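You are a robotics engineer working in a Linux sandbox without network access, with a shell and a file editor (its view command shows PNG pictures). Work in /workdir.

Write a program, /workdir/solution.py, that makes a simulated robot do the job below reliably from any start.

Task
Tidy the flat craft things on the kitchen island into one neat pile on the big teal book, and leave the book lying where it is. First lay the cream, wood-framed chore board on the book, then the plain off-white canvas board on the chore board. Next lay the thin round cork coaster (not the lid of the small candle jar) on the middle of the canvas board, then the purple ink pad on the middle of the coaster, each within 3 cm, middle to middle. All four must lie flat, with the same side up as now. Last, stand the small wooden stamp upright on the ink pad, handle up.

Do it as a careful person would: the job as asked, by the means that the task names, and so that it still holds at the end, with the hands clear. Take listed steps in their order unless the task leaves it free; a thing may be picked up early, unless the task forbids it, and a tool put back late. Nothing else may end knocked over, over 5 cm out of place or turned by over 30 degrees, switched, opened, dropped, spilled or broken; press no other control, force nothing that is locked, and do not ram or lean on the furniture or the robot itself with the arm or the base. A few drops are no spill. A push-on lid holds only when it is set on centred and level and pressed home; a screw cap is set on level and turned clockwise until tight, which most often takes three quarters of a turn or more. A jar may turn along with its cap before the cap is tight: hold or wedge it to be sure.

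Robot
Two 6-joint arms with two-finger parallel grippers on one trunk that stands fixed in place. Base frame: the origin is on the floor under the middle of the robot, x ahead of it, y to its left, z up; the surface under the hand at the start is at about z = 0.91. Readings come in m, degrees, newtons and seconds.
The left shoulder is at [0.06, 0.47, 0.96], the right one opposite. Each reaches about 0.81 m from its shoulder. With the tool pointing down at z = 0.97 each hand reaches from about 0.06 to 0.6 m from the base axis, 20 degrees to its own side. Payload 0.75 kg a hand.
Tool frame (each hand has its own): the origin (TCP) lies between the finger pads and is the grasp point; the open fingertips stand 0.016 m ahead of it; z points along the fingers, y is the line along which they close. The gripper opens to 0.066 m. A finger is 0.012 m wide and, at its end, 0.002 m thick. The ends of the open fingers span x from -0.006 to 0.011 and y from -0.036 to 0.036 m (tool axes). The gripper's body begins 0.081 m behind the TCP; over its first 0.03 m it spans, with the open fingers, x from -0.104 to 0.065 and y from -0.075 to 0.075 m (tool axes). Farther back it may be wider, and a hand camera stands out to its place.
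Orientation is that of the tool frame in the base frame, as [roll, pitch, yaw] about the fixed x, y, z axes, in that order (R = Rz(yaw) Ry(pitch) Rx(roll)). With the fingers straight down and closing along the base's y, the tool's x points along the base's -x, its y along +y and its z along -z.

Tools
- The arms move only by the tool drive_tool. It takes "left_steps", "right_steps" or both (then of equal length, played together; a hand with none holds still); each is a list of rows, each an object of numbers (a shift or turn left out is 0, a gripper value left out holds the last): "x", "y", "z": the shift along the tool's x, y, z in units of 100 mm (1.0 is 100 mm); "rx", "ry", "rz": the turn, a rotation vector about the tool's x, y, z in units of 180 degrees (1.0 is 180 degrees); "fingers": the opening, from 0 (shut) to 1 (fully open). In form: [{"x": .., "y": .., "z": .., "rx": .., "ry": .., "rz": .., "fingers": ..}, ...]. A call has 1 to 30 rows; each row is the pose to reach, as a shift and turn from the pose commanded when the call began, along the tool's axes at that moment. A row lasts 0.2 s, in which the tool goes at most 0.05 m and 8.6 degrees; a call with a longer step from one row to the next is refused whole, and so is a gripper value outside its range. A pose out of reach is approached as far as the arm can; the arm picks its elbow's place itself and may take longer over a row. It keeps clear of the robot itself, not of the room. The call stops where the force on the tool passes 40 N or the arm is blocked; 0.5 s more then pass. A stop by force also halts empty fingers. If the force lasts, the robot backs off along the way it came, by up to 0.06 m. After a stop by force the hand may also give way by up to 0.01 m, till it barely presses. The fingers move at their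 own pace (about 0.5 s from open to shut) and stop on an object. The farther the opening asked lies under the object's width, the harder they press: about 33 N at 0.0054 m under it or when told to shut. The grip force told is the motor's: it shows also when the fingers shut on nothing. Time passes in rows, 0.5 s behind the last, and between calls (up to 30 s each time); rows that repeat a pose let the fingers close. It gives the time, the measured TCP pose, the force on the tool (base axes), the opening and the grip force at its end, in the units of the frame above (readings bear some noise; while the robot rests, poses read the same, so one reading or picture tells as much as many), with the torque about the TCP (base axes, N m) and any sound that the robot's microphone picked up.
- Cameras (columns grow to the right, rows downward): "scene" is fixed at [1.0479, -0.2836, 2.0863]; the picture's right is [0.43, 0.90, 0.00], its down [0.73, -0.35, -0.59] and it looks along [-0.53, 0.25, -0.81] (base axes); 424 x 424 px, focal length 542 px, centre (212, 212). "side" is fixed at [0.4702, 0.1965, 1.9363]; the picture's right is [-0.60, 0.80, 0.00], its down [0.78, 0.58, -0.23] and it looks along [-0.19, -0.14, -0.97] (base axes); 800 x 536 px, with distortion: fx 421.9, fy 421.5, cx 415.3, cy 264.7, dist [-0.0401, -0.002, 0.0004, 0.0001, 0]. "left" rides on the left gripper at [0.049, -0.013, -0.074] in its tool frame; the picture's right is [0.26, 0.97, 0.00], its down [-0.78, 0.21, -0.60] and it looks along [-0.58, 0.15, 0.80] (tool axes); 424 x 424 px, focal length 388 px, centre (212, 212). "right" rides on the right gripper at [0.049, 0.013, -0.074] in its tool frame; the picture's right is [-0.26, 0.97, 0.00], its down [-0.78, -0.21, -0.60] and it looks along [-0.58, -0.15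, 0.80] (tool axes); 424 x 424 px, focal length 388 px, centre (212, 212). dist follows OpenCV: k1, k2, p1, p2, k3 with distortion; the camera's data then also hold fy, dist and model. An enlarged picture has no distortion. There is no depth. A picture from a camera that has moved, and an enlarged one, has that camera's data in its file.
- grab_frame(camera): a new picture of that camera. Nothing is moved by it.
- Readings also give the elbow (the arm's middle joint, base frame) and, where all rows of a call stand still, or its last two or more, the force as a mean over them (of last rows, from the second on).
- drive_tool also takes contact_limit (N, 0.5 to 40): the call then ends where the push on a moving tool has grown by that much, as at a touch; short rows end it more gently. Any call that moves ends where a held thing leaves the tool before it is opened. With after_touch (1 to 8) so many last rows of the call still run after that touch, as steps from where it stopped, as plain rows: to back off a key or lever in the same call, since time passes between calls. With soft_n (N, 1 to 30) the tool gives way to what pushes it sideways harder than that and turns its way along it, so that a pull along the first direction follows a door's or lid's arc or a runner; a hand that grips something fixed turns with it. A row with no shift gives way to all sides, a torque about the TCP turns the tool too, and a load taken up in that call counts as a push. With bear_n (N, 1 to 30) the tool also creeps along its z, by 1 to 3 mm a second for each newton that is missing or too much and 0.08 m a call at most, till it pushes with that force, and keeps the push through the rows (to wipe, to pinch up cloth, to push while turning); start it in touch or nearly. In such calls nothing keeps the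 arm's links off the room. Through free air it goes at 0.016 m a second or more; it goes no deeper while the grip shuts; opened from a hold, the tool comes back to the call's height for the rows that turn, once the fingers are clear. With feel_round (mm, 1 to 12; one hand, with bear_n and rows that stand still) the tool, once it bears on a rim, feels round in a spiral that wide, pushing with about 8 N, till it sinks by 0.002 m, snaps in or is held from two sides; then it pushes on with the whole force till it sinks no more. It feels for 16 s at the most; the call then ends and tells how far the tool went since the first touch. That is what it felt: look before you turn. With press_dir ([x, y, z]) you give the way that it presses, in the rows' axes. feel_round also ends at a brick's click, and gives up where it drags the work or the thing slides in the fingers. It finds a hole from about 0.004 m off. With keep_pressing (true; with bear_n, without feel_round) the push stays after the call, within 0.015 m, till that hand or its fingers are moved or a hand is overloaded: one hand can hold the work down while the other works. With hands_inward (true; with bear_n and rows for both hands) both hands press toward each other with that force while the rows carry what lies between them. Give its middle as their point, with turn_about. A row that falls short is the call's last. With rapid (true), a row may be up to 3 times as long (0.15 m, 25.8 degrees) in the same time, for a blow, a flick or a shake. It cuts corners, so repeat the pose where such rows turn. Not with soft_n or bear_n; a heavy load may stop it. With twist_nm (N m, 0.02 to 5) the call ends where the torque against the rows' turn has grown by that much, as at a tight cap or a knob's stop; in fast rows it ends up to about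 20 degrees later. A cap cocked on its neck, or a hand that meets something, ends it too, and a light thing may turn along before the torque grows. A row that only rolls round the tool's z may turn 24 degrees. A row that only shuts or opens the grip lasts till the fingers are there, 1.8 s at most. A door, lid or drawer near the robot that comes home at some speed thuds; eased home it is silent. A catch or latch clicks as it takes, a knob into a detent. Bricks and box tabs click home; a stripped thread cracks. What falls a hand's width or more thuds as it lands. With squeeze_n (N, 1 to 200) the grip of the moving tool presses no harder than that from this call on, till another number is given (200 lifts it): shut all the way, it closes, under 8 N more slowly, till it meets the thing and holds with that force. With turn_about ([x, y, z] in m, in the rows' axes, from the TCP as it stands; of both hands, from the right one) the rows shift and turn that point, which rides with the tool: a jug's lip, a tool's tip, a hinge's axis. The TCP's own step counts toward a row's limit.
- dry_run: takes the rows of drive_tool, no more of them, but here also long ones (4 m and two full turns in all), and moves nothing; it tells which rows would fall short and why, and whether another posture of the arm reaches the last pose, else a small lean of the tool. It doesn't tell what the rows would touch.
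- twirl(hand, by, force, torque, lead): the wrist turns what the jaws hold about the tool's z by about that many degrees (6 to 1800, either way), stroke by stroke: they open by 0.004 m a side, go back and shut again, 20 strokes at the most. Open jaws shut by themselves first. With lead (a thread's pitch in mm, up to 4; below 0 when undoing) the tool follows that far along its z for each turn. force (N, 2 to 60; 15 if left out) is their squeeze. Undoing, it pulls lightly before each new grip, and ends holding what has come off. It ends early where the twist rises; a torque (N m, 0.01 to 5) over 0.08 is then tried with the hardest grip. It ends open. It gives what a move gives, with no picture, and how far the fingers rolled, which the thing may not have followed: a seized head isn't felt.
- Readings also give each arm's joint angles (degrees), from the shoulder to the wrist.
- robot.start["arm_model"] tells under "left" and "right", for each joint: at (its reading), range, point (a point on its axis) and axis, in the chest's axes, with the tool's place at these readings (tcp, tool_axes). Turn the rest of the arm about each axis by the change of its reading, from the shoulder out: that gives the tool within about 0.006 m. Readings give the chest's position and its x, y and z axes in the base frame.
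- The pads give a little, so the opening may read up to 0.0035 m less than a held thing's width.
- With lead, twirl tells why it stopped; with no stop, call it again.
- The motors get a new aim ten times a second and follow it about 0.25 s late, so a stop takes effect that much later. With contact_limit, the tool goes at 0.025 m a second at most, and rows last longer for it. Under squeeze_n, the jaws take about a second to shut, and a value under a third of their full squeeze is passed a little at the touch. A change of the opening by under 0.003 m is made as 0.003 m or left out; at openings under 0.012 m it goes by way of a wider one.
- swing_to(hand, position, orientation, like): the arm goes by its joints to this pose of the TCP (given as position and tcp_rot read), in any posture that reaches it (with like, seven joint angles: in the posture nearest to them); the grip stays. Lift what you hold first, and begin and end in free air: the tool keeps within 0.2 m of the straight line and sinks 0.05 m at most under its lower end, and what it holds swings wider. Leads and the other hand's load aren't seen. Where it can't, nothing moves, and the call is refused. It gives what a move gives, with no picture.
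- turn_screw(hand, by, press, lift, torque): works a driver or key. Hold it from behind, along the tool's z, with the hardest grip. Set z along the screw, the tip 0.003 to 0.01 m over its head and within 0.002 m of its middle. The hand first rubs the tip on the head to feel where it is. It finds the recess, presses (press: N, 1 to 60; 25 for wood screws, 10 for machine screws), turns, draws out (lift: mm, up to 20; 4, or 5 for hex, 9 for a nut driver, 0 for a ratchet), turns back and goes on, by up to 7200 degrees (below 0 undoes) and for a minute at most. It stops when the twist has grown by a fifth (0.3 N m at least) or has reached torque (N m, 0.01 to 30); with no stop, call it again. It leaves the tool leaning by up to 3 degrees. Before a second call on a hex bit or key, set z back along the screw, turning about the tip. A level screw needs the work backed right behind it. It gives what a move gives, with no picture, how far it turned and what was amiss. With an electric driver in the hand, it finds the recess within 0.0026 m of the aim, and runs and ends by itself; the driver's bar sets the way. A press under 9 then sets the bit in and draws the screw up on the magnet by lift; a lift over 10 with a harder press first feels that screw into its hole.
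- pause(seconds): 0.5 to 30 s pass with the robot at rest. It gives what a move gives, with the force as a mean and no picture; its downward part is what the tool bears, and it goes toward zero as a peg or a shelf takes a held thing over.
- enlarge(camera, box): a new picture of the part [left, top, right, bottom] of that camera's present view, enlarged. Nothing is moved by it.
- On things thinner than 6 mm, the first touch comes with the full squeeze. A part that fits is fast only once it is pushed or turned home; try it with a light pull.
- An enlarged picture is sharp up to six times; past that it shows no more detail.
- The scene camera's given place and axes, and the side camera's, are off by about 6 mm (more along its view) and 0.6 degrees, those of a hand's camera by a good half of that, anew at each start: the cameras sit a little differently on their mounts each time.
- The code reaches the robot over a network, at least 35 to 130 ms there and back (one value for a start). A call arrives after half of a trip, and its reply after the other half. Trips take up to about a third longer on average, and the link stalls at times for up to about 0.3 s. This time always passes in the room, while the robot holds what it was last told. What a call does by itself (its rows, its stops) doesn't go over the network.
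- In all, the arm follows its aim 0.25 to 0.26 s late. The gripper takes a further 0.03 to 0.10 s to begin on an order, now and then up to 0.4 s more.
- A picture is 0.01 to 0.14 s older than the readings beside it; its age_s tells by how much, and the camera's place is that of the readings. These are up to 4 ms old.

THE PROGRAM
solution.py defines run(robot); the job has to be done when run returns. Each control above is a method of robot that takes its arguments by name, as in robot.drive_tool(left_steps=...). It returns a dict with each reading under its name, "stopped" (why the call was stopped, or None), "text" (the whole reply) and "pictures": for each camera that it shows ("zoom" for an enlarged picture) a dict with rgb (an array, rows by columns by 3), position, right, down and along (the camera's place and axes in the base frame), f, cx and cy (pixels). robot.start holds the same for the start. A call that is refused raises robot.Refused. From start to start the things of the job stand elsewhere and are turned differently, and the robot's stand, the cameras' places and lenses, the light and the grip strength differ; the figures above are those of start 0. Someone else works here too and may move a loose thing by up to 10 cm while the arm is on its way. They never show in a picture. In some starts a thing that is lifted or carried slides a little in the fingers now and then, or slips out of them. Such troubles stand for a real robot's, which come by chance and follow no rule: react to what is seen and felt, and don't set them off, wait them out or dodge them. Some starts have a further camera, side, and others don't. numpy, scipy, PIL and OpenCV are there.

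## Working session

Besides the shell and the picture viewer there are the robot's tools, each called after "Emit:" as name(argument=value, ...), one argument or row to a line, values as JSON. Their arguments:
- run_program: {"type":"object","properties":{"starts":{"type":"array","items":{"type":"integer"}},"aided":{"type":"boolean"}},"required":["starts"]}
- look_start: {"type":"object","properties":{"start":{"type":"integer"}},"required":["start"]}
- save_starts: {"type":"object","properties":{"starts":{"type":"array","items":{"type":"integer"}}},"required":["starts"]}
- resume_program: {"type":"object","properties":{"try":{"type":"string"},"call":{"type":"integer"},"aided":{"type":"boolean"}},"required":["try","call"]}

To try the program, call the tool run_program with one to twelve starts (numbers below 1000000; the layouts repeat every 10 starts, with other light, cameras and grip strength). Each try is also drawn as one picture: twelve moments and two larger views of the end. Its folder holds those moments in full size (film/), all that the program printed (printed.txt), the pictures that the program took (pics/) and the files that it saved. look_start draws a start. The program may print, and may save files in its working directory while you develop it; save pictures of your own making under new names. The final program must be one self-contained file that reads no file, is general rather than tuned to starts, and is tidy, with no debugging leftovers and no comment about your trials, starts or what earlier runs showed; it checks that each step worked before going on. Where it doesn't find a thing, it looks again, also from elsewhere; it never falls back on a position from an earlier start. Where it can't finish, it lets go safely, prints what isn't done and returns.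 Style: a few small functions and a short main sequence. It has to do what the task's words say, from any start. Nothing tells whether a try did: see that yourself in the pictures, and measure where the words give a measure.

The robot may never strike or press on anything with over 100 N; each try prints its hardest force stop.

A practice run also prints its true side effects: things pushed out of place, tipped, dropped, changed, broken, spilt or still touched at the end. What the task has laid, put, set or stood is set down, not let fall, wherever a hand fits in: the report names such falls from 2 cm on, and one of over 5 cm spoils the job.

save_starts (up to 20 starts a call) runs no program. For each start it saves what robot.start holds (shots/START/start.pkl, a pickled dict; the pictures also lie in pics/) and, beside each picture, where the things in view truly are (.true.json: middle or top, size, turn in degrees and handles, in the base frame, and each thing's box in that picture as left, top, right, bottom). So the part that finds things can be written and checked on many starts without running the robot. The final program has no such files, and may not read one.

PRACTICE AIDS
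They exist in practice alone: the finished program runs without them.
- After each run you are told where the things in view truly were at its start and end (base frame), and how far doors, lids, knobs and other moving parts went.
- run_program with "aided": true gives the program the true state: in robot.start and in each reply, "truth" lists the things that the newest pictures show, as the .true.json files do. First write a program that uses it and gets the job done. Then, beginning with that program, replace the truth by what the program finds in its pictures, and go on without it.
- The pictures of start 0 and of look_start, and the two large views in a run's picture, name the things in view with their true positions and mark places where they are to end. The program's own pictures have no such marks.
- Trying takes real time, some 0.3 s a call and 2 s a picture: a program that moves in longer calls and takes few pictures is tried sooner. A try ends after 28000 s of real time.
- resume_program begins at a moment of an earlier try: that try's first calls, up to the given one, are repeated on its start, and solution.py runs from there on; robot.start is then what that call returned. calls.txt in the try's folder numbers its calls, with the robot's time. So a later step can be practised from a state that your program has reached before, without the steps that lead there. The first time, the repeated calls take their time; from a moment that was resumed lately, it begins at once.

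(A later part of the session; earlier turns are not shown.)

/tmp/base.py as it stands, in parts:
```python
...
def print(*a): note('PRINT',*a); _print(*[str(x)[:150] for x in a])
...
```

```bash
cd /workdir; cat dev/p5_plan.py
```

```text
# ---------------------------------------------------------------- planning

DICE = np.random.default_rng(0)


def is_clear(arm, poses, obstacles, opening):
    """Whether the hand keeps off the obstacles and the arm's own foot at all these poses."""
    hull, ends = hand_hull(opening), list(itertools.product((-0.006, FINGER), (-opening / 2, opening / 2), [TIP]))
    hull, ends = (np.concatenate([apply(frame, points) for frame in poses]) for points in (hull, ends))
    if np.linalg.norm(hull[:, :2] - arm.shoulder[:2], axis=1).min() < 0.13:
        return False
    if any(np.any(thing.distances(ends[ends[:, 2] < thing.top - 0.003], 2) < 0.005) for thing in obstacles if thing.name in SIZES):
        return False
    return all(thing.distances(hull).min() > 0.006 for thing in obstacles)


def smooth_track(arm, poses):
    """The joint angles with which the arm follows the poses smoothly, or None."""
    if not all(arm.postures(frame) for frame in poses):
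        return None
    for q in sorted(arm.postures(poses[0]), key=lambda q: abs(q[3])):
        track = arm.track(route(poses), q)
        if track is not None and min(abs(p[4]) for p in track) > 0.2:
            return [q, *track]
    return None


def stations(thing, place, below):
    """The thing at short steps on its straight way to a place."""
    count = 1 + math.ceil(apart(thing.centre, place) / 0.012)
    return [thing.lying(point, below) for point in np.linspace(thing.centre[:2], place[:2], count)]


def has_room(thing, places, obstacles):
    """Whether the thing can slide through the places without coming any too near the others."""
    legs = zip([thing.centre, *places], places)
    way = [thing.at(pose([*point, thing.centre[2]], rot_z(thing.yaw)))
           for a, b in legs for point in np.linspace(a[:2], b[:2], 20)]
    for other in obstacles:
        if other.top > thing.centre[2] and not other.covers(thing):
            gaps = [each.gap(other) for each in way]
            if min(gaps) < min(0.008, gaps[0] - 0.002):
                return False
    return True


class Slide:
    """A way to slide a thing straight to a place."""

    slant = 0.0

    def __init__(self, arm, thing, place, below):
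        self.arm, self.thing, self.place, self.below = arm, thing, place, below
        self.forward = heading(math.atan2(place[1] - thing.centre[1], place[0] - thing.centre[0]))

    def tool_on(self, thing, shift=0):
        return tip_pose(thing.centre + self.touch + shift, self.axes)

    def works(self, obstacles):
        way, above = stations(self.thing, self.place, self.below), self.off + 0.02 * UP
        poses = [self.tool_on(self.thing, above), *map(self.tool_on, way), self.tool_on(way[-1], above)]
        self.joints = smooth_track(self.arm, poses)
        return self.joints is not None and is_clear(self.arm, poses, obstacles, self.opening)


class Push(Slide):
    """Two fingertips against the thing's rim, one on each side of its line of travel, so high over its underside."""

    def __init__(self, arm, thing, place, below, flip, dip, height):
        super().__init__(arm, thing, place, below)
        aside = 0.02 * np.cross(UP, self.forward)
        a, b = (side - thing.run(thing.centre + side, -self.forward) * self.forward for side in (aside, -aside))
        inward = np.cross(a - b, UP) / np.linalg.norm(a - b)
        self.axes = tool_axes(math.atan2(inward[1], inward[0]) + flip, dip)
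        self.slant = math.acos(min(1, inward @ self.forward))
        self.opening, self.off = min(OPEN, np.linalg.norm(a - b)), 0.004 * UP - 0.012 * self.forward
        self.touch = (a + b) / 2 - 0.006 * inward + (height + FINGER * math.cos(dip) - thing.half[2]) * UP


class Drag(Slide):
    """The shut fingers pressed on the thing's top, deeper where the outstretched arm is softer."""

    opening = 0.0

    def __init__(self, arm, thing, place, below, yaw, dip):
        super().__init__(arm, thing, place, below)
        press = 0.007 + 0.02 * max(0, apart(arm.shoulder, thing.centre) - 0.5)
        self.axes, self.off = tool_axes(yaw, dip), (press + 0.004) * UP
        self.touch = np.array([0.3 * thing.half[1], 0, thing.half[2] + 0.006 * math.cos(dip) - press])


class Carry:
    """A way to take a thing, turn it by twist and set its middle down at the goal.

    Its approach holds a pose above the thing, one close to it and the grasp; held is the thing's pose in the tool."""

    slant, exact = 0.0, True

    def __init__(self, arm, thing, goal, yaw, dip, twist):
        self.arm, self.thing, self.goal = arm, thing, goal
        self.yaw, self.dip, self.twist = yaw, dip, twist

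    def tool_for(self, centre, twist, clearance):
        """The tool's pose that holds the thing over a point, its lowest edge so high above where it lands."""
        frame, level = (pose(np.zeros(3), tool_axes(self.yaw + twist, dip, self.roll)) for dip in (self.dip, self.level))
        rim = self.thing.rim()[0]
        hanging = apply(frame @ self.held, rim)
        lowest = hanging[:, 2].argmin()
        lying = centre + (level @ self.held)[:3, :3] @ rim[lowest]
        return shifted(frame, lying - hanging[lowest] + clearance * UP)

    def path(self):
        """The poses from just above where the thing lies to just above the goal."""
        start = np.r_[self.thing.centre[:2], max(self.goal[2], self.thing.centre[2])]
        return [self.tool_for(start + (self.goal - start) * k, self.twist * k, self.clearance) for k in np.linspace(0, 1, 7)]

    def works(self, obstacles):
        if not self.arm.postures(self.approach[-1]):
            return False
        path, release = self.path(), self.release()
        self.joints = smooth_track(self.arm, [*self.approach, *path, *release])
        stages = (self.approach, self.opening), ([self.approach[-1], *path, release[0]], self.loose), (release[1:], OPEN)
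        if self.joints is None or not all(
                is_clear(self.arm, [poses[0], *route(poses)], obstacles, width) for poses, width in stages):
            return False
        underside = self.thing.rim()[0] * [1, 1, -1]
        swept = np.concatenate([apply(frame @ self.held, underside) for frame in route(path)])
        return all(thing.distances(swept).min() > 0.008 for thing in obstacles)


class Pinch(Carry):
    """Taking a flat thing by the faces of its overhang, and letting it slide off the lower finger."""

    GRIP_DIP = math.radians(12)
    opening, loose, clearance, level = 0.03, 0.013, 0.016, 0.0

    def __init__(self, arm, thing, goal, yaw, dip, twist, depth):
        super().__init__(arm, thing, goal, yaw, dip, twist)
        self.roll, self.width = -arm.inward * math.pi / 2, 2 * thing.half[2]
        tip = thing.centre - (thing.radius(yaw) - depth) * heading(yaw)
        grasp = tip_pose(tip, tool_axes(yaw, self.GRIP_DIP, self.roll))
        back = shifted(grasp, -(depth + 0.015) * heading(yaw))
        self.approach = [shifted(back, 0.03 * UP), back, grasp]
        self.held = np.linalg.inv(tip_pose(tip, tool_axes(yaw, 0, self.roll))) @ thing.frame

    def works(self, obstacles):
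        short_of_palm = apply(self.held, self.thing.rim()[0])[:, 2].min() > -0.055
        return short_of_palm and super().works(obstacles)

    def parting(self, depth):
        """Where the lower fingertip lets go: how far in from the rim, how high over the base, and at what dip."""
        return 0.005, 0.0065, math.radians(55)

    def release(self):
        """The poses that land the far edge, spread the fingers, let the near edge down and draw the fingers out."""
        yaw, landed = self.yaw + self.twist, self.tool_for(self.goal, self.twist, 0)
        down = -np.sign(landed[2, 1])
        poses = [landed, shifted(landed, -down * (OPEN - self.loose) / 2 * landed[:3, 1])]
        finger, depth = np.array([0, down * OPEN / 2, TIP]), self.thing.at(self.held).run(TIP * UP, -UP)
        near_edge = self.goal + tool_axes(yaw, 0, self.roll) @ ((TIP - depth) * UP - self.held[:3, 3])
        inset, height, dip = self.parting(depth)
        start, end = apply(poses[1], finger), near_edge + inset * heading(yaw) + (height - self.width / 2) * UP
        for k in (1 / 3, 2 / 3, 1):
            axes = tool_axes(yaw, self.dip + k * (dip - self.dip), self.roll)
            poses.append(pose(start + k * (end - start) - axes @ finger, axes))
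        out = shifted(poses[-1], -(inset + 0.02) * heading(yaw))
        return [*poses, out, shifted(out, 0.03 * UP - 0.01 * heading(yaw))]


class Lay(Pinch):
    """Laying a pinched board so that it overhangs the book, beside which the lower finger can sink."""

    exact = False

    def parting(self, depth):
        return depth, -0.004 - depth * math.tan(self.dip), self.dip


class Grasp(Carry):
    """Taking the ink pad by its long sides or the stamp by its knob."""

    opening, loose, roll = OPEN, OPEN, 0.0

    def __init__(self, arm, thing, goal, yaw, dip, twist, clearance):
        super().__init__(arm, thing, goal, yaw, dip, twist)
        self.level, self.clearance, self.exact = dip, clearance, thing.name != "stamp"
        axes = tool_axes(yaw, dip)
        if thing.name == "stamp":
            self.width = 2 * KNOB
            grasp = pose(thing.centre + (thing.half[2] - KNOB) * UP - 0.004 * axes[:, 2], axes)
        else:
            self.width = 2 * thing.half[1]
            grasp = tip_pose(thing.centre + (0.002 + FINGER * math.cos(dip) - thing.half[2]) * UP, axes)
        self.away = -0.025 * axes[:, 2] + 0.015 * UP
        self.approach = [shifted(grasp, self.away), shifted(grasp, -0.018 * axes[:, 2]), grasp]
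        self.held = np.linalg.inv(grasp) @ thing.frame

    def centre_on(self, seen):
        """Shift the fingers along their closing line to where the thing is seen."""
        across = self.approach[-1][:3, 1]
        off = (seen.centre - self.thing.centre) @ across * across
        self.approach = [shifted(frame, off) for frame in self.approach]
        self.thing = self.thing.at(shifted(self.thing.frame, off))

    def release(self):
        """The poses that land the thing, let it go and leave it."""
        landed = self.tool_for(self.goal, self.twist, 0)
        return [landed, landed, shifted(landed, rot_z(self.twist) @ self.away)]


def twists(thing, book, period):
    """Turns that leave the thing more or less square with the book, and how far askew."""
    if thing.round or thing.name == "stamp":
        return [(0, twist) for twist in np.radians(np.arange(-90, 91, 15))]
    square = wrap(book.yaw - thing.yaw, period)
    return [(abs(off), twist + off) for twist in (square, square - math.copysign(period, square))
            for off in np.radians([0, -10, 10, -25, 25, -45, 45, -70, 70])]


def pinch_spots(bench, thing, yaw):
    """Where the thing overhangs enough for fingers that come along yaw: a cost, the thing there, the grip's depth."""
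    book, (x, y) = bench.things["book"], thing.centre[:2]
    deep, shallow, inside = (0.022, 0.017, 0.014) if thing.round else (0.032, 0.024, 0.022)
    beside = sum(np.ptp(each.outline()[:, 1]) / 2 for each in (book, thing)) + 0.018
    lane = book.centre[1] + math.copysign(beside, y - book.centre[1])
    radius, gap = thing.radius(yaw), 0.005 + 0.008 * abs(math.sin(yaw))
    depth = radius - (x - bench.edge(y) + gap) / math.cos(yaw)
    if depth >= shallow and x - bench.edge(y) > inside and thing.tilt < 0.05 and abs(y - lane) < 0.06:
        yield 10 * max(0, deep - depth), thing, min(depth, deep)
    inset = (radius - deep) * math.cos(yaw) - gap
    if inset > inside + 0.005:
        yield 0.6, thing.lying((bench.edge(lane) + inset, lane)), deep


def overhangs(bench, board, goal, yaw, reach):
    """Places short of the goal where a board lies firm while fingertips at this reach from its middle clear the book."""
    book, base = bench.things["book"], bench.things[PILE[board.rank - 1]]
    for side in book.yaw + np.arange(4) * math.pi / 2:
        if math.cos(yaw - side) > 0.4:
            way_out = book.run(goal - reach * heading(yaw), -heading(side)) + 0.009 + 0.009 * abs(math.sin(yaw - side))
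            place = goal - way_out * heading(side)
            if base.distances(place, 2) < -0.016:
                yield place


def pinches(bench, thing, goal):
    """Ways to pinch the thing at the island's edge, where it lies or after a slide, with their costs."""
    kind = Pinch if thing.round else Lay
    for yaw, (askew, twist) in itertools.product(np.radians(np.arange(-50, 51, 10)), twists(thing, bench.things["book"], math.pi)):
        for extra, lying, depth in pinch_spots(bench, thing, yaw):
            places = [goal] if kind.exact else overhangs(bench, thing, goal, yaw + twist, thing.radius(yaw) - depth)
            for place, arm, dip in itertools.product(places, bench.arms, np.radians([8, 14, 20, 26])):
                cost = extra + 5 * askew + 0.3 * abs(yaw) + 0.15 * abs(twist) + thing.radius(yaw) * (2 + 15 * math.sin(dip))
                yield cost + 2 * apart(arm.shoulder, lying.centre), partial(kind, arm, lying, place, yaw, dip, twist, depth)


def grasps(bench, thing, goal):
    """Ways to grasp the thing where it is, or the ink pad also after a slide, with their costs."""
    book, stamp = bench.things["book"], thing.name == "stamp"
    spots = [(0, thing)] if thing.tilt < 0.2 else []
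    if not stamp:
        places = itertools.product(bench.edge(0) + np.arange(0.12, 0.4, 0.06), book.centre[1] + np.arange(-0.2, 0.21, 0.05))
        spots += [(3 + 10 * apart(place, thing.centre), lying) for place in places
                  if (lying := thing.lying(place)).gap(book) > 0.05]
    for arm, (extra, lying) in itertools.product(bench.arms, spots):
        outward = math.atan2(*(lying.centre - arm.shoulder)[1::-1])
        yaws = outward + np.radians(np.arange(-45, 46, 15)) if stamp else thing.yaw + np.array([0, math.pi])
        for yaw, dip, (askew, twist), clearance in itertools.product(
                yaws, np.radians(np.arange(15 if stamp else 40, 91, 5)), twists(thing, book, math.pi / 2), (0.016, 0.026, 0.04)):
            cost = extra + 0.5 * askew + 0.2 * abs(wrap(yaw - outward)) + 0.1 * abs(twist) + abs(dip - 1.1) + 10 * clearance
            yield cost + apart(arm.shoulder, lying.centre), partial(Grasp, arm, lying, goal, yaw, dip, twist, clearance)


def slides(bench, thing, place):
    """Ways to slide the thing to a place, or to a corner on the way there, with their costs."""
    below, obstacles = supports(thing, bench.others(thing.name)), bench.obstacles(thing.name)
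    routes = [[place], [(thing.centre[0], place[1]), place], [(place[0], thing.centre[1]), place]]
    routes = [places for places in routes if apart(places[0], thing.centre) > 0.004 and has_room(thing, places, obstacles)]
    # Pushing tips brush the island, reach down past the overhanging canvas, and keep just clear of any other layer.
    # Flipped, the fingers wedge the rim down. A dragged thing takes along any layer under it but the heavy book.
    if thing.top < TOP + 0.02:
        heights, flip_cost, drag_cost = [-0.001], 0, 2 if thing.round else 0.7
    else:
        heights = [-0.002] if thing.name == "canvas board" else [0.0025, 0.001]
        flip_cost, drag_cost = 0.8, -1.2 if thing.name == "chore board" else 2.5
    for arm, places, dip in itertools.product(bench.arms, routes, np.radians([90, 75, 60, 45, 30])):
        outward = math.atan2(*(thing.centre - arm.shoulder)[1::-1])
        cost = len(places) - dip + 2 * apart(arm.shoulder, thing.centre)
        for flip, height in itertools.product((math.pi, 0), heights) if thing.tilt < 0.05 else ():
            extra = flip_cost * bool(flip) + 100 * (heights[0] - height)
            yield cost + extra, partial(Push, arm, thing, places[0], below, flip, dip, height)
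        for aside in () if bench.covered(thing) else (0, -0.6, 0.6):
            yield cost + drag_cost, partial(Drag, arm, thing, places[0], below, outward + aside, dip)


def working(ways, obstacles, whim):
    """Those of the ways that work, the cheapest first; a stretched arm, a slanting push and a whim add to a cost."""
    ready = []
    for k, (cost, make) in enumerate(sorted(((cost + whim * DICE.random(), make) for cost, make in ways), key=lambda way: way[0])):
        while ready and ready[0][0] <= cost:
            yield heapq.heappop(ready)[2]
        way = make()
        if way.works(obstacles):
            strain = max(0, 0.9 - min(q[2] for q in way.joints)) + max(0, way.slant - 0.3)
            heapq.heappush(ready, (cost + 3 * strain, k, way))
    yield from (way for _, _, way in sorted(ready))


def next_move(bench, thing, goal, whim):
    """The Carry that brings the thing to the goal, or the Slide that has to come first or does it alone."""
    obstacles, flat = bench.obstacles(thing.name), thing.name not in ("ink pad", "stamp")
    on_pile = thing.top > goal[2] and thing.tilt < 0.05
    if on_pile and (flat or bench.covered(thing)):
        return next(working(slides(bench, thing, goal), obstacles, whim), None)
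    tried = set()
    for carry in working((pinches if flat else grasps)(bench, thing, goal), obstacles, whim):
        if carry.thing is thing:
            return carry
        if tuple(carry.thing.centre) not in tried:
            tried.add(tuple(carry.thing.centre))
            for slide in working(slides(bench, thing, carry.thing.centre), obstacles, whim):
                return slide
    return None
```

```bash
cd /workdir; cat dev/aid.py dev/aid2.py dev/wrap.py dev/inj_drop.py dev/mkinj.sh; cat dev/t_plan.py dev/seen.py dev/t_re.py
```

```text
# ======== dev aid
NAMES={'book':'first atlas book','chore board':'chore board','canvas board':'canvas board','coaster':'cork coaster','ink pad':'ink pad','stamp':'chore stamp','candle':'cork candle lid'}
def tthing(truth,n):
    o=truth[NAMES[n]]; yaw=math.radians(o['yaw']+(90 if n=='chore board' else 0)); c=list(o['centre'])
    if n=='candle': c[2]=0.944
    return Thing(n,pose(c,rot_z(math.radians(1) if n=='book' else yaw)))
def _true(name):
    o=_REC.truth.get(NAMES[name]); return o
def note_seen(tag,score,thing,guess=None):
    o=_true(thing.name); x=[]
    if guess is not None: x+=['vs guess',((thing.centre-guess.centre)*1000).round().astype(int).tolist(),round(math.degrees(wrap(thing.yaw-guess.yaw,math.pi)))]
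    if o: t=tthing(_REC.truth,thing.name); x+=['vs truth',((thing.centre-t.centre)*1000).round().astype(int).tolist(),0 if t.round else round(math.degrees(wrap(thing.yaw-t.yaw,math.pi))),'tilt',o['tilt']]
    note('     ',tag,thing.name,round(float(score),2),thing.centre.round(3),round(math.degrees(thing.yaw)),'tilt %d'%math.degrees(thing.tilt) if thing.tilt>.01 else '',*x)
    _SEEN.append((len(_REC.log)-1,tag,float(score),thing.name,thing.frame,None if guess is None else guess.frame,{k:t.frame for k,t in _BENCH[0].things.items()}))
_SEEN=[]; _BENCH=[]
_binit=Bench.__init__
def _init(self,robot): _binit(self,robot); _BENCH.append(self)
Bench.__init__=_init
def note_arm(a,tag):
    note('  ',tag.ljust(8),'tip',apply(a.tool,[0,0,TIP]),'miss',(a.tool-a.true_pose(a.goal))[:3,3],'F',_REC.last.get(a.side+'_ft_force'),'w',a.width)
def note_survey(b):
    for a in b.arms: note(a.side,np.degrees(a.offset).round(2),a.mount[:3,3],np.degrees(turn_of(a.mount[:3,:3])))
    note('scene',np.degrees(turn_of(b.mount[:3,:3])),b.mount[:3,3]); note('front',np.array(b.front),'cpu',round(_time.process_time()))
def note_move(m):
    if isinstance(m,Slide): note(type(m).__name__,m.thing.name,m.arm.side,np.array(m.place[:2]),m.opening,m.axes[:,2],'cpu',round(_time.process_time()))
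    else: note('CARRY',m.thing.name,m.arm.side,np.degrees([m.yaw,m.twist,m.dip]).round(),m.clearance,'cpu',round(_time.process_time()))

# ======== dev wrapper
import pickle as _pk, traceback as _tb, time as _time, os as _os
class _Stop(BaseException): pass
class _Rec:
    def __init__(s,robot):
        s._r=robot; s.start=robot.start; s.Refused=robot.Refused; s.log=[]; s.truth={}; s.old=[]; s.opts={}
        if robot.start.get('time_s',0)>0 or 'arm_model' not in robot.start:
            d,n,*o=open('/workdir/dev/replay.txt').read().split()
            s.start,old=_pk.load(open(f'/workdir/runs/{d}/log.pkl','rb')); s.old=old[:int(n)]; s.opts=dict(x.split('=') for x in o)
        s._t(s.start)
    def _t(s,r):
        for o in r.get('truth',[]) or []: s.truth[o['name']]=o
    def __getattr__(s,name):
        f=getattr(s._r,name)
        def g(**k):
            if len(s.log)<len(s.old):
                n,_,r=s.old[len(s.log)]
                assert n==name,('replay differs',len(s.log),n,name)
                if 'refused' in r: s.log.append((name,k,r)); raise s.Refused(r['refused'])
            else:
                try: r=f(**k)
                except s.Refused as e: s.log.append((name,k,{'refused':str(e)})); note('REFUSED',name,str(e)[:200]); raise
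            s._t(r)
            if 'time_s' in r: s.last=r
            if r.get('sound'): note('SOUND',r['sound'])
            if r.get('stopped'): note('STOPPED',r['stopped'])
            s.log.append((name,k,{a:b for a,b in r.items() if a!='text'})); return r
        return g
_LINES=[]
def note(*a):
    _LINES.append(f'[{len(_REC.log)}] '+' '.join(str(np.round(x,4).tolist()) if isinstance(x,(np.ndarray,float)) else str(x) for x in a))
    if _REC.opts.get('until') and len(_REC.log)>len(_REC.old) and _REC.opts['until']==a[0]: raise _Stop
_print=print
def print(*a): note('PRINT',*a); _print(*[str(x)[:150] for x in a])
_run=run
def run(robot):
    global _REC
    _REC=_Rec(robot); t=_time.time()
    try: _run(_REC)
    except _Stop: pass
    except Exception: note(_tb.format_exc()); _print(_tb.format_exc()[-300:])
    note('real',round(_time.time()-t),'cpu',round(_time.process_time()))
    open('notes.txt','w').write('\n'.join(_LINES)+'\n')
    if _REC.old: _print('\n'.join(l[:200] for l in _LINES if int(l[1:l.index(']')])>len(_REC.old))[-2500:])
    _pk.dump((_REC.start,_REC.log),open('log.pkl','wb'))
    if _BENCH: b=_BENCH[0]; _pk.dump(dict(seen=_SEEN,mount=b.mount,granite=b.granite,front=b.front,arms={a.side:(a.offset,a.mount) for a in b.arms}),open('seen.pkl','wb'))

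# ======== dev: injected drops
_bring=bring; _DROP=set(PILE[1:]); _R=[]
def bring(bench, carry):
    name=carry.thing.name
    if not _R: _R.append(np.random.default_rng(int(_REC.start['pictures']['scene']['rgb'].sum())))
    if name not in _DROP: return _bring(bench,carry)
    _DROP.discard(name)
    arm,path=carry.arm,carry.path(); k=int(_R[0].integers(1,6))
    arm.move(path[0],step=0.012); arm.move(*path[1:k+1],step=.02)
    with suppress(Trouble):
        if isinstance(carry,Pinch):
            arm.grip(carry.width+0.003)
            arm.read(_REC.drive_tool(**{arm.side+'_steps':[dict(z=-0.5,fingers=.4)]*2},rapid=True))
            arm.read(_REC.drive_tool(**{arm.side+'_steps':[dict(z=0.001,fingers=.4)]}))
            arm.forget_aim()
        else: arm.grip(OPEN)
    note('STATE DROPPED',name,k)
    raise Trouble('dropped')
#!/bin/bash
cd /workdir; cat dev/p1_core.py dev/p2_calib.py dev/p3_things.py dev/p4_see.py dev/p4b_bench.py dev/p5_plan.py dev/p6_act.py dev/aid.py dev/aid2.py $1 dev/wrap.py > solution.py; python3 -c "import solution"
import sys,time; sys.path.insert(0,'/workdir'); sys.path.insert(0,'/workdir/dev')
import common, solution as S, numpy as np
from multiprocessing import Pool
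class Rb: pass
def one(i):
    out=[]
    r=Rb(); r.start=common.load(i%10); tr=common.truth(i%10); b=S.Bench(r)
    b.things=T={n:S.tthing(tr,n) for n in S.NAMES}; book=T['book']; b.front=(0,book.centre[0]-0.155); sup=book
    for n in S.PILE[1:]:
        goal=np.r_[book.centre[:2],sup.top+T[n].half[2]]
        for k in range(6):
            t=T[n]; t0=time.time(); p=S.next_move(b,t,goal,0)
            if isinstance(p,S.Slide):
                out.append((i,n.ljust(12),p.arm.side[0],type(p).__name__,(np.array(p.place[:2])-t.centre[:2]).round(3),'xf',round(p.axes[:,0]@p.forward,1),'slant',round(np.degrees(p.slant)),'dip',round(np.degrees(np.arcsin(-p.axes[2,2]))),'elb',round(min(q[2] for q in p.joints),2),round(time.time()-t0,1))); T[n]=t.lying(p.place,p.below)
            elif p:
                out.append((i,n.ljust(12),p.arm.side[0],type(p).__name__,'phi',round(np.degrees(S.wrap(t.yaw,np.pi))),'in',round(p.thing.centre[0]-b.edge(0),3),'ytd',np.degrees([p.yaw,p.twist,p.dip]).round(),p.clearance,'askew',round(np.degrees(S.wrap(t.yaw+p.twist-book.yaw,np.pi))),(p.goal-goal)[:2].round(3),'elb',round(min(q[2] for q in p.joints),2),round(time.time()-t0,1)))
                T[n]=t.at(S.pose(p.goal,S.rot_z(t.yaw+p.twist)))
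            else: out.append((i,n,'NONE',time.time()-t0)); break
            if S.apart(T[n].centre,goal)<.005: break
        sup=T[n]=T[n].at(S.pose(goal,S.rot_z(T[n].yaw)))
    return out
for out in Pool(4).map(one,range(10)):
    for l in out: print(*l)
import os; os.environ['PARTS']='p1_core p2_calib p3_things p4_see aid'
exec(open('/workdir/dev/lib.py').read())
import sys
_C={}
def load_run(d):
    if d not in _C:
        s,log=pickle.load(open(d+'/log.pkl','rb')); S=pickle.load(open(d+'/seen.pkl','rb')); T={o['name']:o for o in s.get('truth',[])}; out={}
        class Rb: start=s
        arms={k:Arm(Rb,k) for k in('left','right')}
        for k,a in arms.items(): a.offset,a.mount=S['arms'][k]
        seen={x[0]:x for x in S['seen']}
        for i,(n,k,r) in enumerate(log):
            for o in r.get('truth') or []: T[o['name']]=o
            if 'left_joint angles' in r and n not in('enlarge','grab_frame'):
                for a in arms.values(): a.read(r)
            if i in seen and i>45:
                _,tag,score,name,frame,guess,things=seen[i]
                if n=='enlarge': v=View(r['pictures']['zoom'],S['mount'],S['granite']['scene'])
                else:
                    a=arms[k['camera']]; v=View(r['pictures'][a.side],a.mount,S['granite'][a.side]); v.frame=a.tool@np.linalg.inv(a.forward(a.q))@v.frame
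                out[i+1]=dict(d=d,i=i+1,view=v,tag=tag,score=score,thing=Thing(name,frame),guess=None if guess is None else Thing(name,guess),others=[Thing(k,f) for k,f in things.items() if k!=name],truth=dict(T))
        _C[d]=out
    return _C[d]
def panel(c,extra=()):
    v=c['view']; im=v.rgb.copy(); L=np.repeat(np.uint8(127+127*likeness(v,c['guess'] or c['thing'],c['others']))[...,None],3,-1)
    for t,col in((c['guess'],(0,255,0)),(c['thing'],(255,0,0)),*[(e,(0,128,255)) for e in extra]):
        for part in t.parts() if t else ():
            cv2.polylines(L,[cv2.convexHull(np.int32(v.project(part)))],True,col,1)
    cv2.putText(im,f"{c['d'][-7:]} {c['i']} {c['thing'].name} {c['score']:.2f}",(5,20),0,.6,(255,255,0)); return np.vstack([im,L])
def sheet(ps,f='/tmp/s.png'):
    im=np.hstack(ps); k=min(1,1600/im.shape[1]); cv2.imwrite(f,cv2.resize(im,None,fx=k,fy=k,interpolation=cv2.INTER_AREA)[...,::-1])
if __name__=='__main__':
    ps=[]
    for a in sys.argv[1:]:
        if '_' in a: d='/workdir/runs/'+a
        else: ps.append(panel(load_run(d)[int(a)]))
    sheet(ps)
# re-run the matcher on logged sightings: t_re.py runs...
exec(open('/workdir/dev/seen.py').read().split("if __name__")[0])
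import collections
np.set_printoptions(precision=1,suppress=True,linewidth=200)
R=collections.defaultdict(list); ALL=[]
for d in sys.argv[1:]:
    C=load_run(d); off=collections.defaultdict(list)
    for c in C.values():
        if 'hand' in c['tag']: continue
        n=c['thing'].name; T=c['truth']
        if NAMES[n] not in T: continue
        t=tthing(T,n); v=c['view']; held='held' in c['tag']
        g=c['guess'] or c['thing']
        if apart(g.centre,t.centre)>.1: continue
        oth=[o for o in c['others']]
        s,f=locate(v,g,oth,0.03 if held else 0.11,18 if c['guess'] else 90,held)
        cov=any(o.covers(g) for o in oth)
        m=np.zeros((424,424),np.uint8); cv2.fillConvexPoly(m,cv2.convexHull(np.int32(v.project(np.concatenate(f.parts())))),1); m=cv2.dilate(m,np.ones((15,15)))
        s2=0
        if c['tag']=='check' and c['i']%3==0:
            rgb=v.rgb; v.rgb=rgb*(1-m[...,None]); s2=locate(v,g,oth)[0]; v.rgb=rgb
        R[n,c['tag'],cov].append((s,s2,np.r_[(f.centre-t.centre)*1000,0 if t.round else math.degrees(wrap(f.yaw-t.yaw,math.pi))],d[-2:],c['i']))
for k in sorted(R):
    O=R[k]; E=np.array([o[2] for o in O]); S=np.array([o[0] for o in O]); bad=(np.linalg.norm(E[:,:3],axis=1)>11)&(S>.12)
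    print(str(k).ljust(48),len(O),'score',np.percentile(S*100,[0,10,50]).round(),'false',round(100*max(o[1] for o in O)),'mean',E[~bad].mean(0),'sd',E[~bad].std(0),[(o[3],o[4],round(float(o[0]),2),o[2].round().tolist()) for o,b in zip(O,bad) if b][:3])
```

Emit:
run_program(
  starts=[50,51,52,53,54,55,56,57,58,59],
  aided=false,
)

```text
start 50: the program ran to its end; ended at 321 s after 341 calls; force stops 0; side effects: none; picture: runs/018_start50/film.png
truly, at the start (base frame, m): chore board middle [0.344, 0.251, 0.913], turned 88.0 degrees; first atlas book middle [0.415, 0.08, 0.924], turned -179.0 degrees; canvas board middle [0.39, -0.131, 0.912], turned 162.0 degrees; cork coaster middle [0.324, -0.317, 0.913], turned -85.0 degrees; ink pad middle [0.624, 0.292, 0.916], turned 5.0 degrees; chore stamp middle [0.629, 0.12, 0.939], turned -140.0 degrees; cork candle lid middle [0.58, -0.265, 0.968], turned 90.0 degrees; cedar candle middle [0.58, -0.265, 0.935], turned 115.0 degrees
truly, at the end (base frame, m): chore board middle [0.423, 0.078, 0.941], turned 89.0 degrees; first atlas book middle [0.415, 0.08, 0.924], turned 162.0 degrees; canvas board middle [0.42, 0.078, 0.946], turned -180.0 degrees; cork coaster middle [0.422, 0.078, 0.951], turned -57.0 degrees; ink pad middle [0.425, 0.078, 0.96], turned 1.0 degrees; chore stamp middle [0.424, 0.08, 0.995], turned -140.0 degrees; hobnail glass middle [0.45, -0.59, 0.804], turned 90.0 degrees
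truly, parts that move: thermometer power key slides from 0 (shut) to 2 (open) mm: -0 at the start, -0 to -0 on the way, -0 at the end
The pile stands.

start 51: the program ran to its end; ended at 332 s after 370 calls; force stops 0; side effects: none; picture: runs/018_start51/film.png
truly, at the start (base frame, m): chore board middle [0.385, 0.262, 0.913], turned 135.0 degrees; first atlas book middle [0.415, 0.03, 0.924], turned -179.0 degrees; canvas board middle [0.384, -0.171, 0.912], turned -179.0 degrees; cork coaster middle [0.45, -0.356, 0.913], turned -31.0 degrees; ink pad middle [0.638, 0.266, 0.916], turned 18.0 degrees; chore stamp middle [0.578, 0.188, 0.939], turned 69.0 degrees; cork candle lid middle [0.58, -0.315, 0.968], turned 90.0 degrees; cedar candle middle [0.58, -0.315, 0.935], turned 115.0 degrees
truly, at the end (base frame, m): chore board middle [0.412, 0.032, 0.941], turned 87.0 degrees; first atlas book middle [0.415, 0.03, 0.924], turned -42.0 degrees; canvas board middle [0.413, 0.03, 0.946], turned 179.0 degrees; cork coaster middle [0.414, 0.03, 0.951], turned -23.0 degrees; ink pad middle [0.415, 0.03, 0.96], turned -1.0 degrees; chore stamp middle [0.417, 0.027, 0.995], turned 72.0 degrees; cork candle lid middle [0.58, -0.315, 0.968], turned 90.0 degrees; cedar candle middle [0.58, -0.315, 0.935], turned 115.0 degrees
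Looking again: the canvas board has moved.
The pile stands.

start 52: the program ran to its end; ended at 320 s after 337 calls; force stops 0; side effects: none; picture: runs/018_start52/film.png
truly, at the start (base frame, m): chore board middle [0.364, 0.285, 0.913], turned 3.0 degrees; first atlas book middle [0.415, 0.08, 0.924], turned -179.0 degrees; canvas board middle [0.342, -0.104, 0.912], turned -4.0 degrees; cork coaster middle [0.384, -0.301, 0.913], turned 79.0 degrees; ink pad middle [0.613, 0.3, 0.916], turned 93.0 degrees; chore stamp middle [0.609, 0.207, 0.939], turned 14.0 degrees; cork candle lid middle [0.58, -0.265, 0.968], turned 90.0 degrees; cedar candle middle [0.58, -0.265, 0.935], turned 115.0 degrees
truly, at the end (base frame, m): chore board middle [0.418, 0.081, 0.941], turned -65.0 degrees; first atlas book middle [0.415, 0.08, 0.924], turned 164.0 degrees; canvas board middle [0.413, 0.081, 0.946], turned 1.0 degrees; cork coaster middle [0.416, 0.08, 0.951], turned 110.0 degrees; ink pad middle [0.415, 0.077, 0.96], turned 90.0 degrees; chore stamp middle [0.416, 0.08, 0.995], turned 16.0 degrees; hobnail glass middle [0.45, -0.59, 0.804], turned 90.0 degrees
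The pile stands.

start 53: the program ran to its end; ended at 398 s after 455 calls; force stops 0; side effects: none; picture: runs/018_start53/film.png
truly, at the start (base frame, m): chore board middle [0.407, 0.263, 0.913], turned 74.0 degrees; first atlas book middle [0.465, 0.03, 0.924], turned -179.0 degrees; canvas board middle [0.446, -0.152, 0.912], turned -2.0 degrees; cork coaster middle [0.382, -0.343, 0.913], turned -135.0 degrees; ink pad middle [0.579, 0.233, 0.916], turned 91.0 degrees; chore stamp middle [0.694, 0.081, 0.939], turned 142.0 degrees; gadget drawer middle [0.548, -0.029, 0.768], slid to 0.0 (shut 0.0, open 0.42)
truly, at the end (base frame, m): chore board middle [0.467, 0.028, 0.941], turned 85.0 degrees; first atlas book middle [0.465, 0.03, 0.924], turned 113.0 degrees; canvas board middle [0.467, 0.024, 0.946], turned 0.0 degrees; cork coaster middle [0.474, 0.023, 0.951], turned -118.0 degrees; ink pad middle [0.476, 0.022, 0.96], turned 91.0 degrees; chore stamp middle [0.477, 0.022, 0.995], turned 127.0 degrees
truly, parts that move: gadget drawer slides from 0 (shut) to 420 (open) mm: 0 at the start, 0 to 0 on the way, 0 at the end; thermometer power key slides from 0 (shut) to 2 (open) mm: -0 at the start, -0 to -0 on the way, -0 at the end
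Looking again: the chore board has moved.
The pile stands.

start 54: the program ran to its end; ended at 335 s after 350 calls; force stops 0; side effects: none; picture: runs/018_start54/film.png
truly, at the start (base frame, m): chore board middle [0.338, 0.313, 0.913], turned 155.0 degrees; first atlas book middle [0.415, 0.08, 0.924], turned -179.0 degrees; canvas board middle [0.372, -0.139, 0.912], turned -158.0 degrees; cork coaster middle [0.371, -0.312, 0.913], turned -77.0 degrees; ink pad middle [0.624, 0.288, 0.916], turned 33.0 degrees; chore stamp middle [0.528, 0.281, 0.939], turned 67.0 degrees; cork candle lid middle [0.58, -0.265, 0.968], turned 90.0 degrees; cedar candle middle [0.58, -0.265, 0.935], turned 115.0 degrees
truly, at the end (base frame, m): chore board middle [0.424, 0.077, 0.941], turned 89.0 degrees; first atlas book middle [0.415, 0.08, 0.924], turned 122.0 degrees; canvas board middle [0.419, 0.074, 0.946], turned 179.0 degrees; cork coaster middle [0.421, 0.076, 0.951], turned -47.0 degrees; ink pad middle [0.42, 0.078, 0.96], turned -1.0 degrees; chore stamp middle [0.415, 0.073, 0.995], turned 63.0 degrees
truly, parts that move: thermometer power key slides from 0 (shut) to 2 (open) mm: -0 at the start, -0 to -0 on the way, -0 at the end
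The pile stands.

start 55: the program ran to its end; ended at 326 s after 339 calls; force stops 0; side effects: none; picture: runs/018_start55/film.png
truly, at the start (base frame, m): chore board middle [0.351, 0.315, 0.913], turned 163.0 degrees; first atlas book middle [0.415, 0.08, 0.924], turned -179.0 degrees; canvas board middle [0.402, -0.129, 0.912], turned -6.0 degrees; cork coaster middle [0.313, -0.296, 0.913], turned -3.0 degrees; ink pad middle [0.537, 0.316, 0.916], turned -13.0 degrees; chore stamp middle [0.642, 0.184, 0.939], turned 97.0 degrees; cork candle lid middle [0.58, -0.265, 0.968], turned 90.0 degrees; cedar candle middle [0.58, -0.265, 0.935], turned 115.0 degrees
truly, at the end (base frame, m): chore board middle [0.424, 0.079, 0.941], turned 88.0 degrees; first atlas book middle [0.415, 0.08, 0.924], turned 145.0 degrees; canvas board middle [0.421, 0.075, 0.946], turned -2.0 degrees; cork coaster middle [0.425, 0.075, 0.951], turned 27.0 degrees; ink pad middle [0.426, 0.077, 0.96], turned -1.0 degrees; chore stamp middle [0.425, 0.077, 0.995], turned 97.0 degrees; hobnail glass middle [0.45, -0.59, 0.804], turned 90.0 degrees
truly, parts that move: thermometer power key slides from 0 (shut) to 2 (open) mm: -0 at the start, -0 to -0 on the way, -0 at the end
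The pile stands.

start 56: the program ran to its end; ended at 363 s after 401 calls; force stops 0; side effects: none; picture: runs/018_start56/film.png
truly, at the start (base frame, m): chore board middle [0.379, 0.367, 0.913], turned 71.0 degrees; first atlas book middle [0.415, 0.13, 0.924], turned -179.0 degrees; canvas board middle [0.372, -0.069, 0.912], turned -179.0 degrees; cork coaster middle [0.452, -0.271, 0.915], turned -84.0 degrees; ink pad middle [0.615, 0.365, 0.916], turned 18.0 degrees; chore stamp middle [0.598, 0.171, 0.939], turned 19.0 degrees; cork candle lid middle [0.58, -0.215, 0.968], turned 90.0 degrees; cedar candle middle [0.58, -0.215, 0.935], turned 115.0 degrees
truly, at the end (base frame, m): chore board middle [0.415, 0.127, 0.941], turned 90.0 degrees; first atlas book middle [0.415, 0.13, 0.924], turned 118.0 degrees; canvas board middle [0.416, 0.128, 0.946], turned -179.0 degrees; cork coaster middle [0.419, 0.128, 0.951], turned -81.0 degrees; ink pad middle [0.422, 0.129, 0.96], turned 0.0 degrees; chore stamp middle [0.421, 0.128, 0.995], turned 19.0 degrees; hobnail glass middle [0.45, -0.54, 0.804], turned 90.0 degrees
truly, parts that move: thermometer power key slides from 0 (shut) to 2 (open) mm: -0 at the start, -0 to -0 on the way, -0 at the end
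Looking again: the canvas board has moved.
Looking again: the canvas board has moved.
Looking again: the canvas board has moved.
Looking again: the canvas board has moved.
The pile stands.

start 57: the program ran to its end; ended at 348 s after 347 calls; force stops 0; side effects: none; picture: runs/018_start57/film.png
truly, at the start (base frame, m): chore board middle [0.418, 0.318, 0.913], turned 128.0 degrees; first atlas book middle [0.465, 0.08, 0.924], turned -179.0 degrees; canvas board middle [0.419, -0.124, 0.912], turned 168.0 degrees; cork coaster middle [0.423, -0.301, 0.913], turned 98.0 degrees; ink pad middle [0.611, 0.287, 0.916], turned 130.0 degrees; chore stamp middle [0.705, 0.272, 0.939], turned 140.0 degrees; cork candle lid middle [0.63, -0.265, 0.968], turned 90.0 degrees; cedar candle middle [0.63, -0.265, 0.935], turned 115.0 degrees; gadget drawer middle [0.548, 0.021, 0.768], slid to 0.0 (shut 0.0, open 0.42)
truly, at the end (base frame, m): chore board middle [0.458, 0.083, 0.941], turned 89.0 degrees; first atlas book middle [0.465, 0.08, 0.924], turned -50.0 degrees; canvas board middle [0.458, 0.085, 0.946], turned 180.0 degrees; cork coaster middle [0.458, 0.082, 0.951], turned 97.0 degrees; ink pad middle [0.457, 0.083, 0.96], turned 91.0 degrees; chore stamp middle [0.462, 0.082, 0.995], turned 134.0 degrees
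truly, parts that move: gadget drawer slides from 0 (shut) to 420 (open) mm: 0 at the start, 0 to 0 on the way, 0 at the end; thermometer power key slides from 0 (shut) to 2 (open) mm: -0 at the start, -0 to -0 on the way, -0 at the end
The pile stands.

start 58: the program ran to its end; ended at 321 s after 340 calls; force stops 0; side effects: none; picture: runs/018_start58/film.png
truly, at the start (base frame, m): chore board middle [0.418, 0.302, 0.913], turned -29.0 degrees; first atlas book middle [0.415, 0.08, 0.924], turned -179.0 degrees; canvas board middle [0.372, -0.107, 0.912], turned 180.0 degrees; cork coaster middle [0.419, -0.309, 0.913], turned 84.0 degrees; ink pad middle [0.619, 0.329, 0.916], turned -38.0 degrees; chore stamp middle [0.575, 0.242, 0.939], turned 96.0 degrees; cork candle lid middle [0.58, -0.265, 0.968], turned 90.0 degrees; cedar candle middle [0.58, -0.265, 0.935], turned 115.0 degrees
truly, at the end (base frame, m): chore board middle [0.413, 0.079, 0.941], turned -91.0 degrees; first atlas book middle [0.415, 0.08, 0.924], turned 75.0 degrees; canvas board middle [0.41, 0.075, 0.946], turned 179.0 degrees; cork coaster middle [0.412, 0.071, 0.951], turned 114.0 degrees; ink pad middle [0.413, 0.073, 0.96], turned 1.0 degrees; chore stamp middle [0.412, 0.075, 0.995], turned 97.0 degrees; hobnail glass middle [0.45, -0.59, 0.804], turned 90.0 degrees
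The pile stands.

start 59: the program ran to its end; ended at 143 s after 158 calls; force stops 0; side effects: none; picture: runs/018_start59/film.png
truly, at the start (base frame, m): chore board middle [0.404, 0.263, 0.913], turned -106.0 degrees; first atlas book middle [0.415, 0.03, 0.924], turned -179.0 degrees; canvas board middle [0.39, -0.19, 0.912], turned 90.0 degrees; cork coaster middle [0.448, -0.356, 0.913], turned 84.0 degrees; ink pad middle [0.662, 0.242, 0.916], turned -154.0 degrees; chore stamp middle [0.624, 0.113, 0.939], turned 41.0 degrees; cork candle lid middle [0.58, -0.315, 0.968], turned 90.0 degrees; cedar candle middle [0.58, -0.315, 0.935], turned 115.0 degrees
truly, at the end (base frame, m): chore board middle [0.413, 0.034, 0.941], turned -91.0 degrees; first atlas book middle [0.415, 0.03, 0.924], turned -78.0 degrees; canvas board middle [0.39, -0.19, 0.912], turned 90.0 degrees; cork coaster middle [0.448, -0.356, 0.913], turned 84.0 degrees; ink pad middle [0.662, 0.242, 0.916], turned -154.0 degrees; chore stamp middle [0.624, 0.113, 0.939], turned 41.0 degrees; cork candle lid middle [0.58, -0.315, 0.968], turned 90.0 degrees; cedar candle middle [0.58, -0.315, 0.935], turned 115.0 degrees
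Not finished, as the chore board is not to be found. Still to go on the pile: chore board, canvas board, coaster, ink pad, stamp.
```

```bash
cd /workdir; ls runs/018_start59 runs/018_start59/pics | head -80; tail -30 runs/018_start59/calls.txt | cut -c1-200
```

```text
runs/018_start59:
calls.txt
film
film.png
pics
printed.txt
solution.py

runs/018_start59/pics:
000_left.json
000_left.png
000_right.json
000_right.png
000_scene.json
000_scene.png
000_side.json
000_side.png
003_zoom.json
003_zoom.png
004_zoom.json
004_zoom.png
005_zoom.json
005_zoom.png
006_zoom.json
006_zoom.png
007_zoom.json
007_zoom.png
008_zoom.json
008_zoom.png
010_zoom.json
010_zoom.png
011_zoom.json
011_zoom.png
012_zoom.json
012_zoom.png
013_zoom.json
013_zoom.png
014_zoom.json
014_zoom.png
018_left.json
018_left.png
021_left.json
021_left.png
025_left.json
025_left.png
028_left.json
028_left.png
033_right.json
033_right.png
037_right.json
037_right.png
040_right.json
040_right.png
044_right.json
044_right.png
049_zoom.json
049_zoom.png
050_zoom.json
050_zoom.png
051_zoom.json
051_zoom.png
052_zoom.json
052_zoom.png
053_zoom.json
053_zoom.png
054_zoom.json
054_zoom.png
055_zoom.json
055_zoom.png
056_zoom.json
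056_zoom.png
057_zoom.json
057_zoom.png
058_zoom.json
058_zoom.png
062_zoom.json
062_zoom.png
065_zoom.json
065_zoom.png
069_zoom.json
129 113.2 s enlarge
130 113.4 s enlarge
131 113.7 s enlarge
132 115.7 s swing_to
133 116.8 s pause
134 116.8 s grab_frame
135 118.8 s swing_to
136 119.9 s pause
137 120.0 s grab_frame
138 121.7 s swing_to
139 122.7 s pause
140 122.8 s grab_frame
141 124.7 s swing_to
142 125.7 s pause
143 125.8 s grab_frame
144 127.8 s swing_to
145 130.2 s swing_to
146 131.3 s pause
147 131.4 s grab_frame
148 133.4 s swing_to
149 134.4 s pause
150 134.5 s grab_frame
151 136.2 s swing_to
152 137.3 s pause
153 137.3 s grab_frame
154 139.2 s swing_to
155 140.3 s pause
156 140.3 s grab_frame
157 142.3 s swing_to
158 143.1 s enlarge
```

View /workdir/runs/018_start59/film.png

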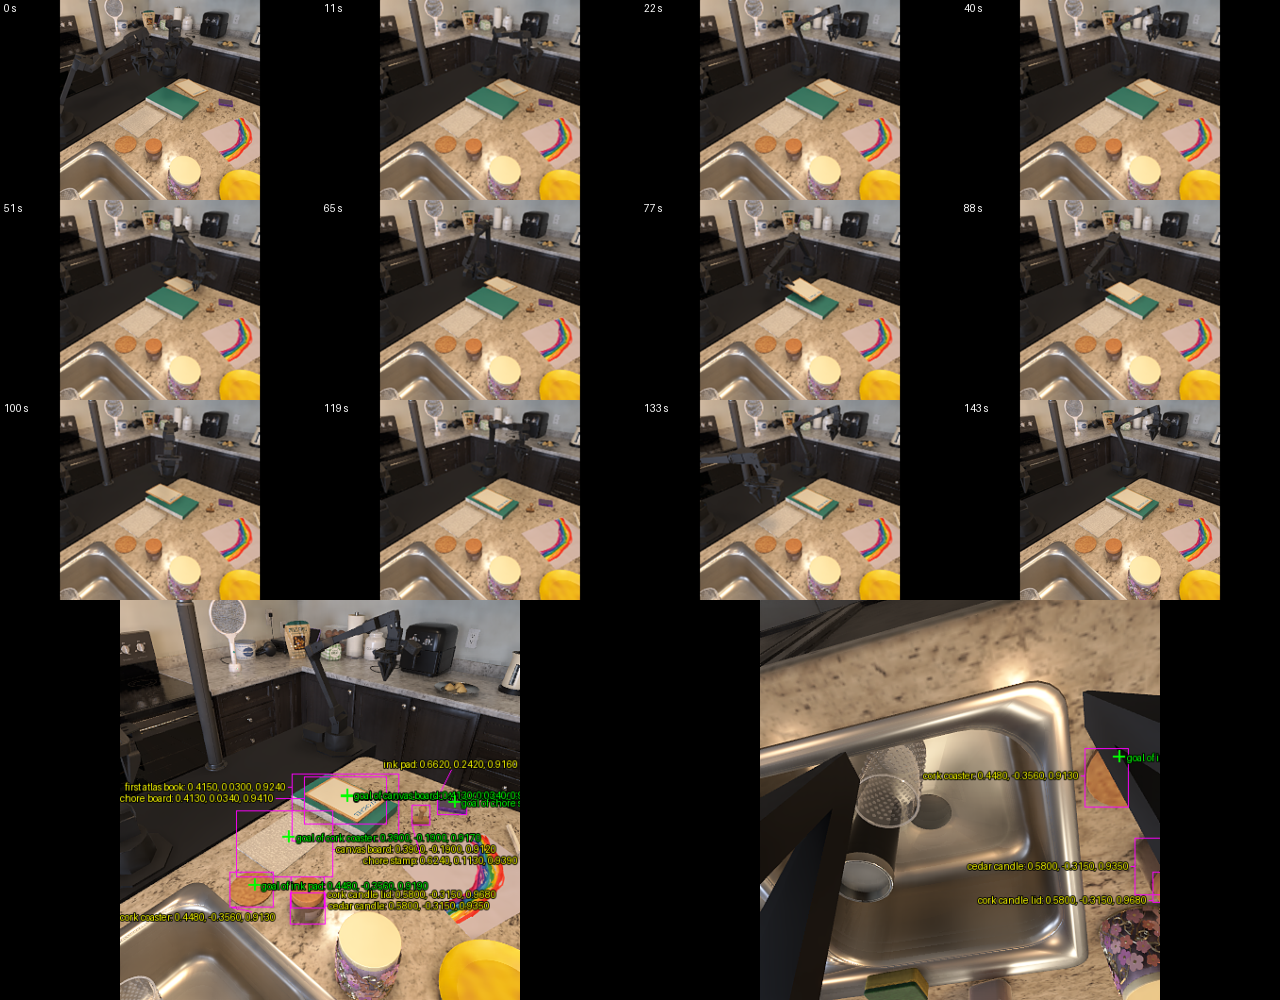

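```bash
cd /workdir; ls runs/018_start59/pics | grep zoom.png | tr '\n' ' '; cat runs/018_start59/pics/158_zoom.json; python3 - <<'E'
import cv2,numpy as np,glob
fs=sorted(glob.glob('runs/018_start59/pics/1[2-5]*_zoom.png'))
print(fs)
ims=[cv2.imread(f) for f in fs]
ims=ims[-12:]
while len(ims)%4: ims.append(np.zeros_like(ims[0]))
cv2.imwrite('/tmp/s.png',np.vstack([np.hstack(ims[i:i+4]) for i in range(0,len(ims),4)]))
E
```

```text
003_zoom.png 004_zoom.png 005_zoom.png 006_zoom.png 007_zoom.png 008_zoom.png 010_zoom.png 011_zoom.png 012_zoom.png 013_zoom.png 014_zoom.png 049_zoom.png 050_zoom.png 051_zoom.png 052_zoom.png 053_zoom.png 054_zoom.png 055_zoom.png 056_zoom.png 057_zoom.png 058_zoom.png 062_zoom.png 065_zoom.png 069_zoom.png 075_zoom.png 076_zoom.png 077_zoom.png 078_zoom.png 079_zoom.png 080_zoom.png 081_zoom.png 086_zoom.png 088_zoom.png 100_zoom.png 117_zoom.png 118_zoom.png 119_zoom.png 120_zoom.png 121_zoom.png 122_zoom.png 123_zoom.png 127_zoom.png 129_zoom.png 133_zoom.png 138_zoom.png 139_zoom.png 140_zoom.png 142_zoom.png 143_zoom.png 144_zoom.png 145_zoom.png 146_zoom.png 147_zoom.png 148_zoom.png 149_zoom.png 150_zoom.png 181_zoom.png ['runs/018_start59/pics/120_zoom.png', 'runs/018_start59/pics/121_zoom.png', 'runs/018_start59/pics/122_zoom.png', 'runs/018_start59/pics/123_zoom.png', 'runs/018_start59/pics/127_zoom.png', 'runs/018_start59/pics/129_zoom.png', 'runs/018_start59/pics/133_zoom.png', 'runs/018_start59/pics/138_zoom.png', 'runs/018_start59/pics/139_zoom.png', 'runs/018_start59/pics/140_zoom.png', 'runs/018_start59/pics/142_zoom.png', 'runs/018_start59/pics/143_zoom.png', 'runs/018_start59/pics/144_zoom.png', 'runs/018_start59/pics/145_zoom.png', 'runs/018_start59/pics/146_zoom.png', 'runs/018_start59/pics/147_zoom.png', 'runs/018_start59/pics/148_zoom.png',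 'runs/018_start59/pics/149_zoom.png', 'runs/018_start59/pics/150_zoom.png']cat: runs/018_start59/pics/158_zoom.json: No such file or directory
```

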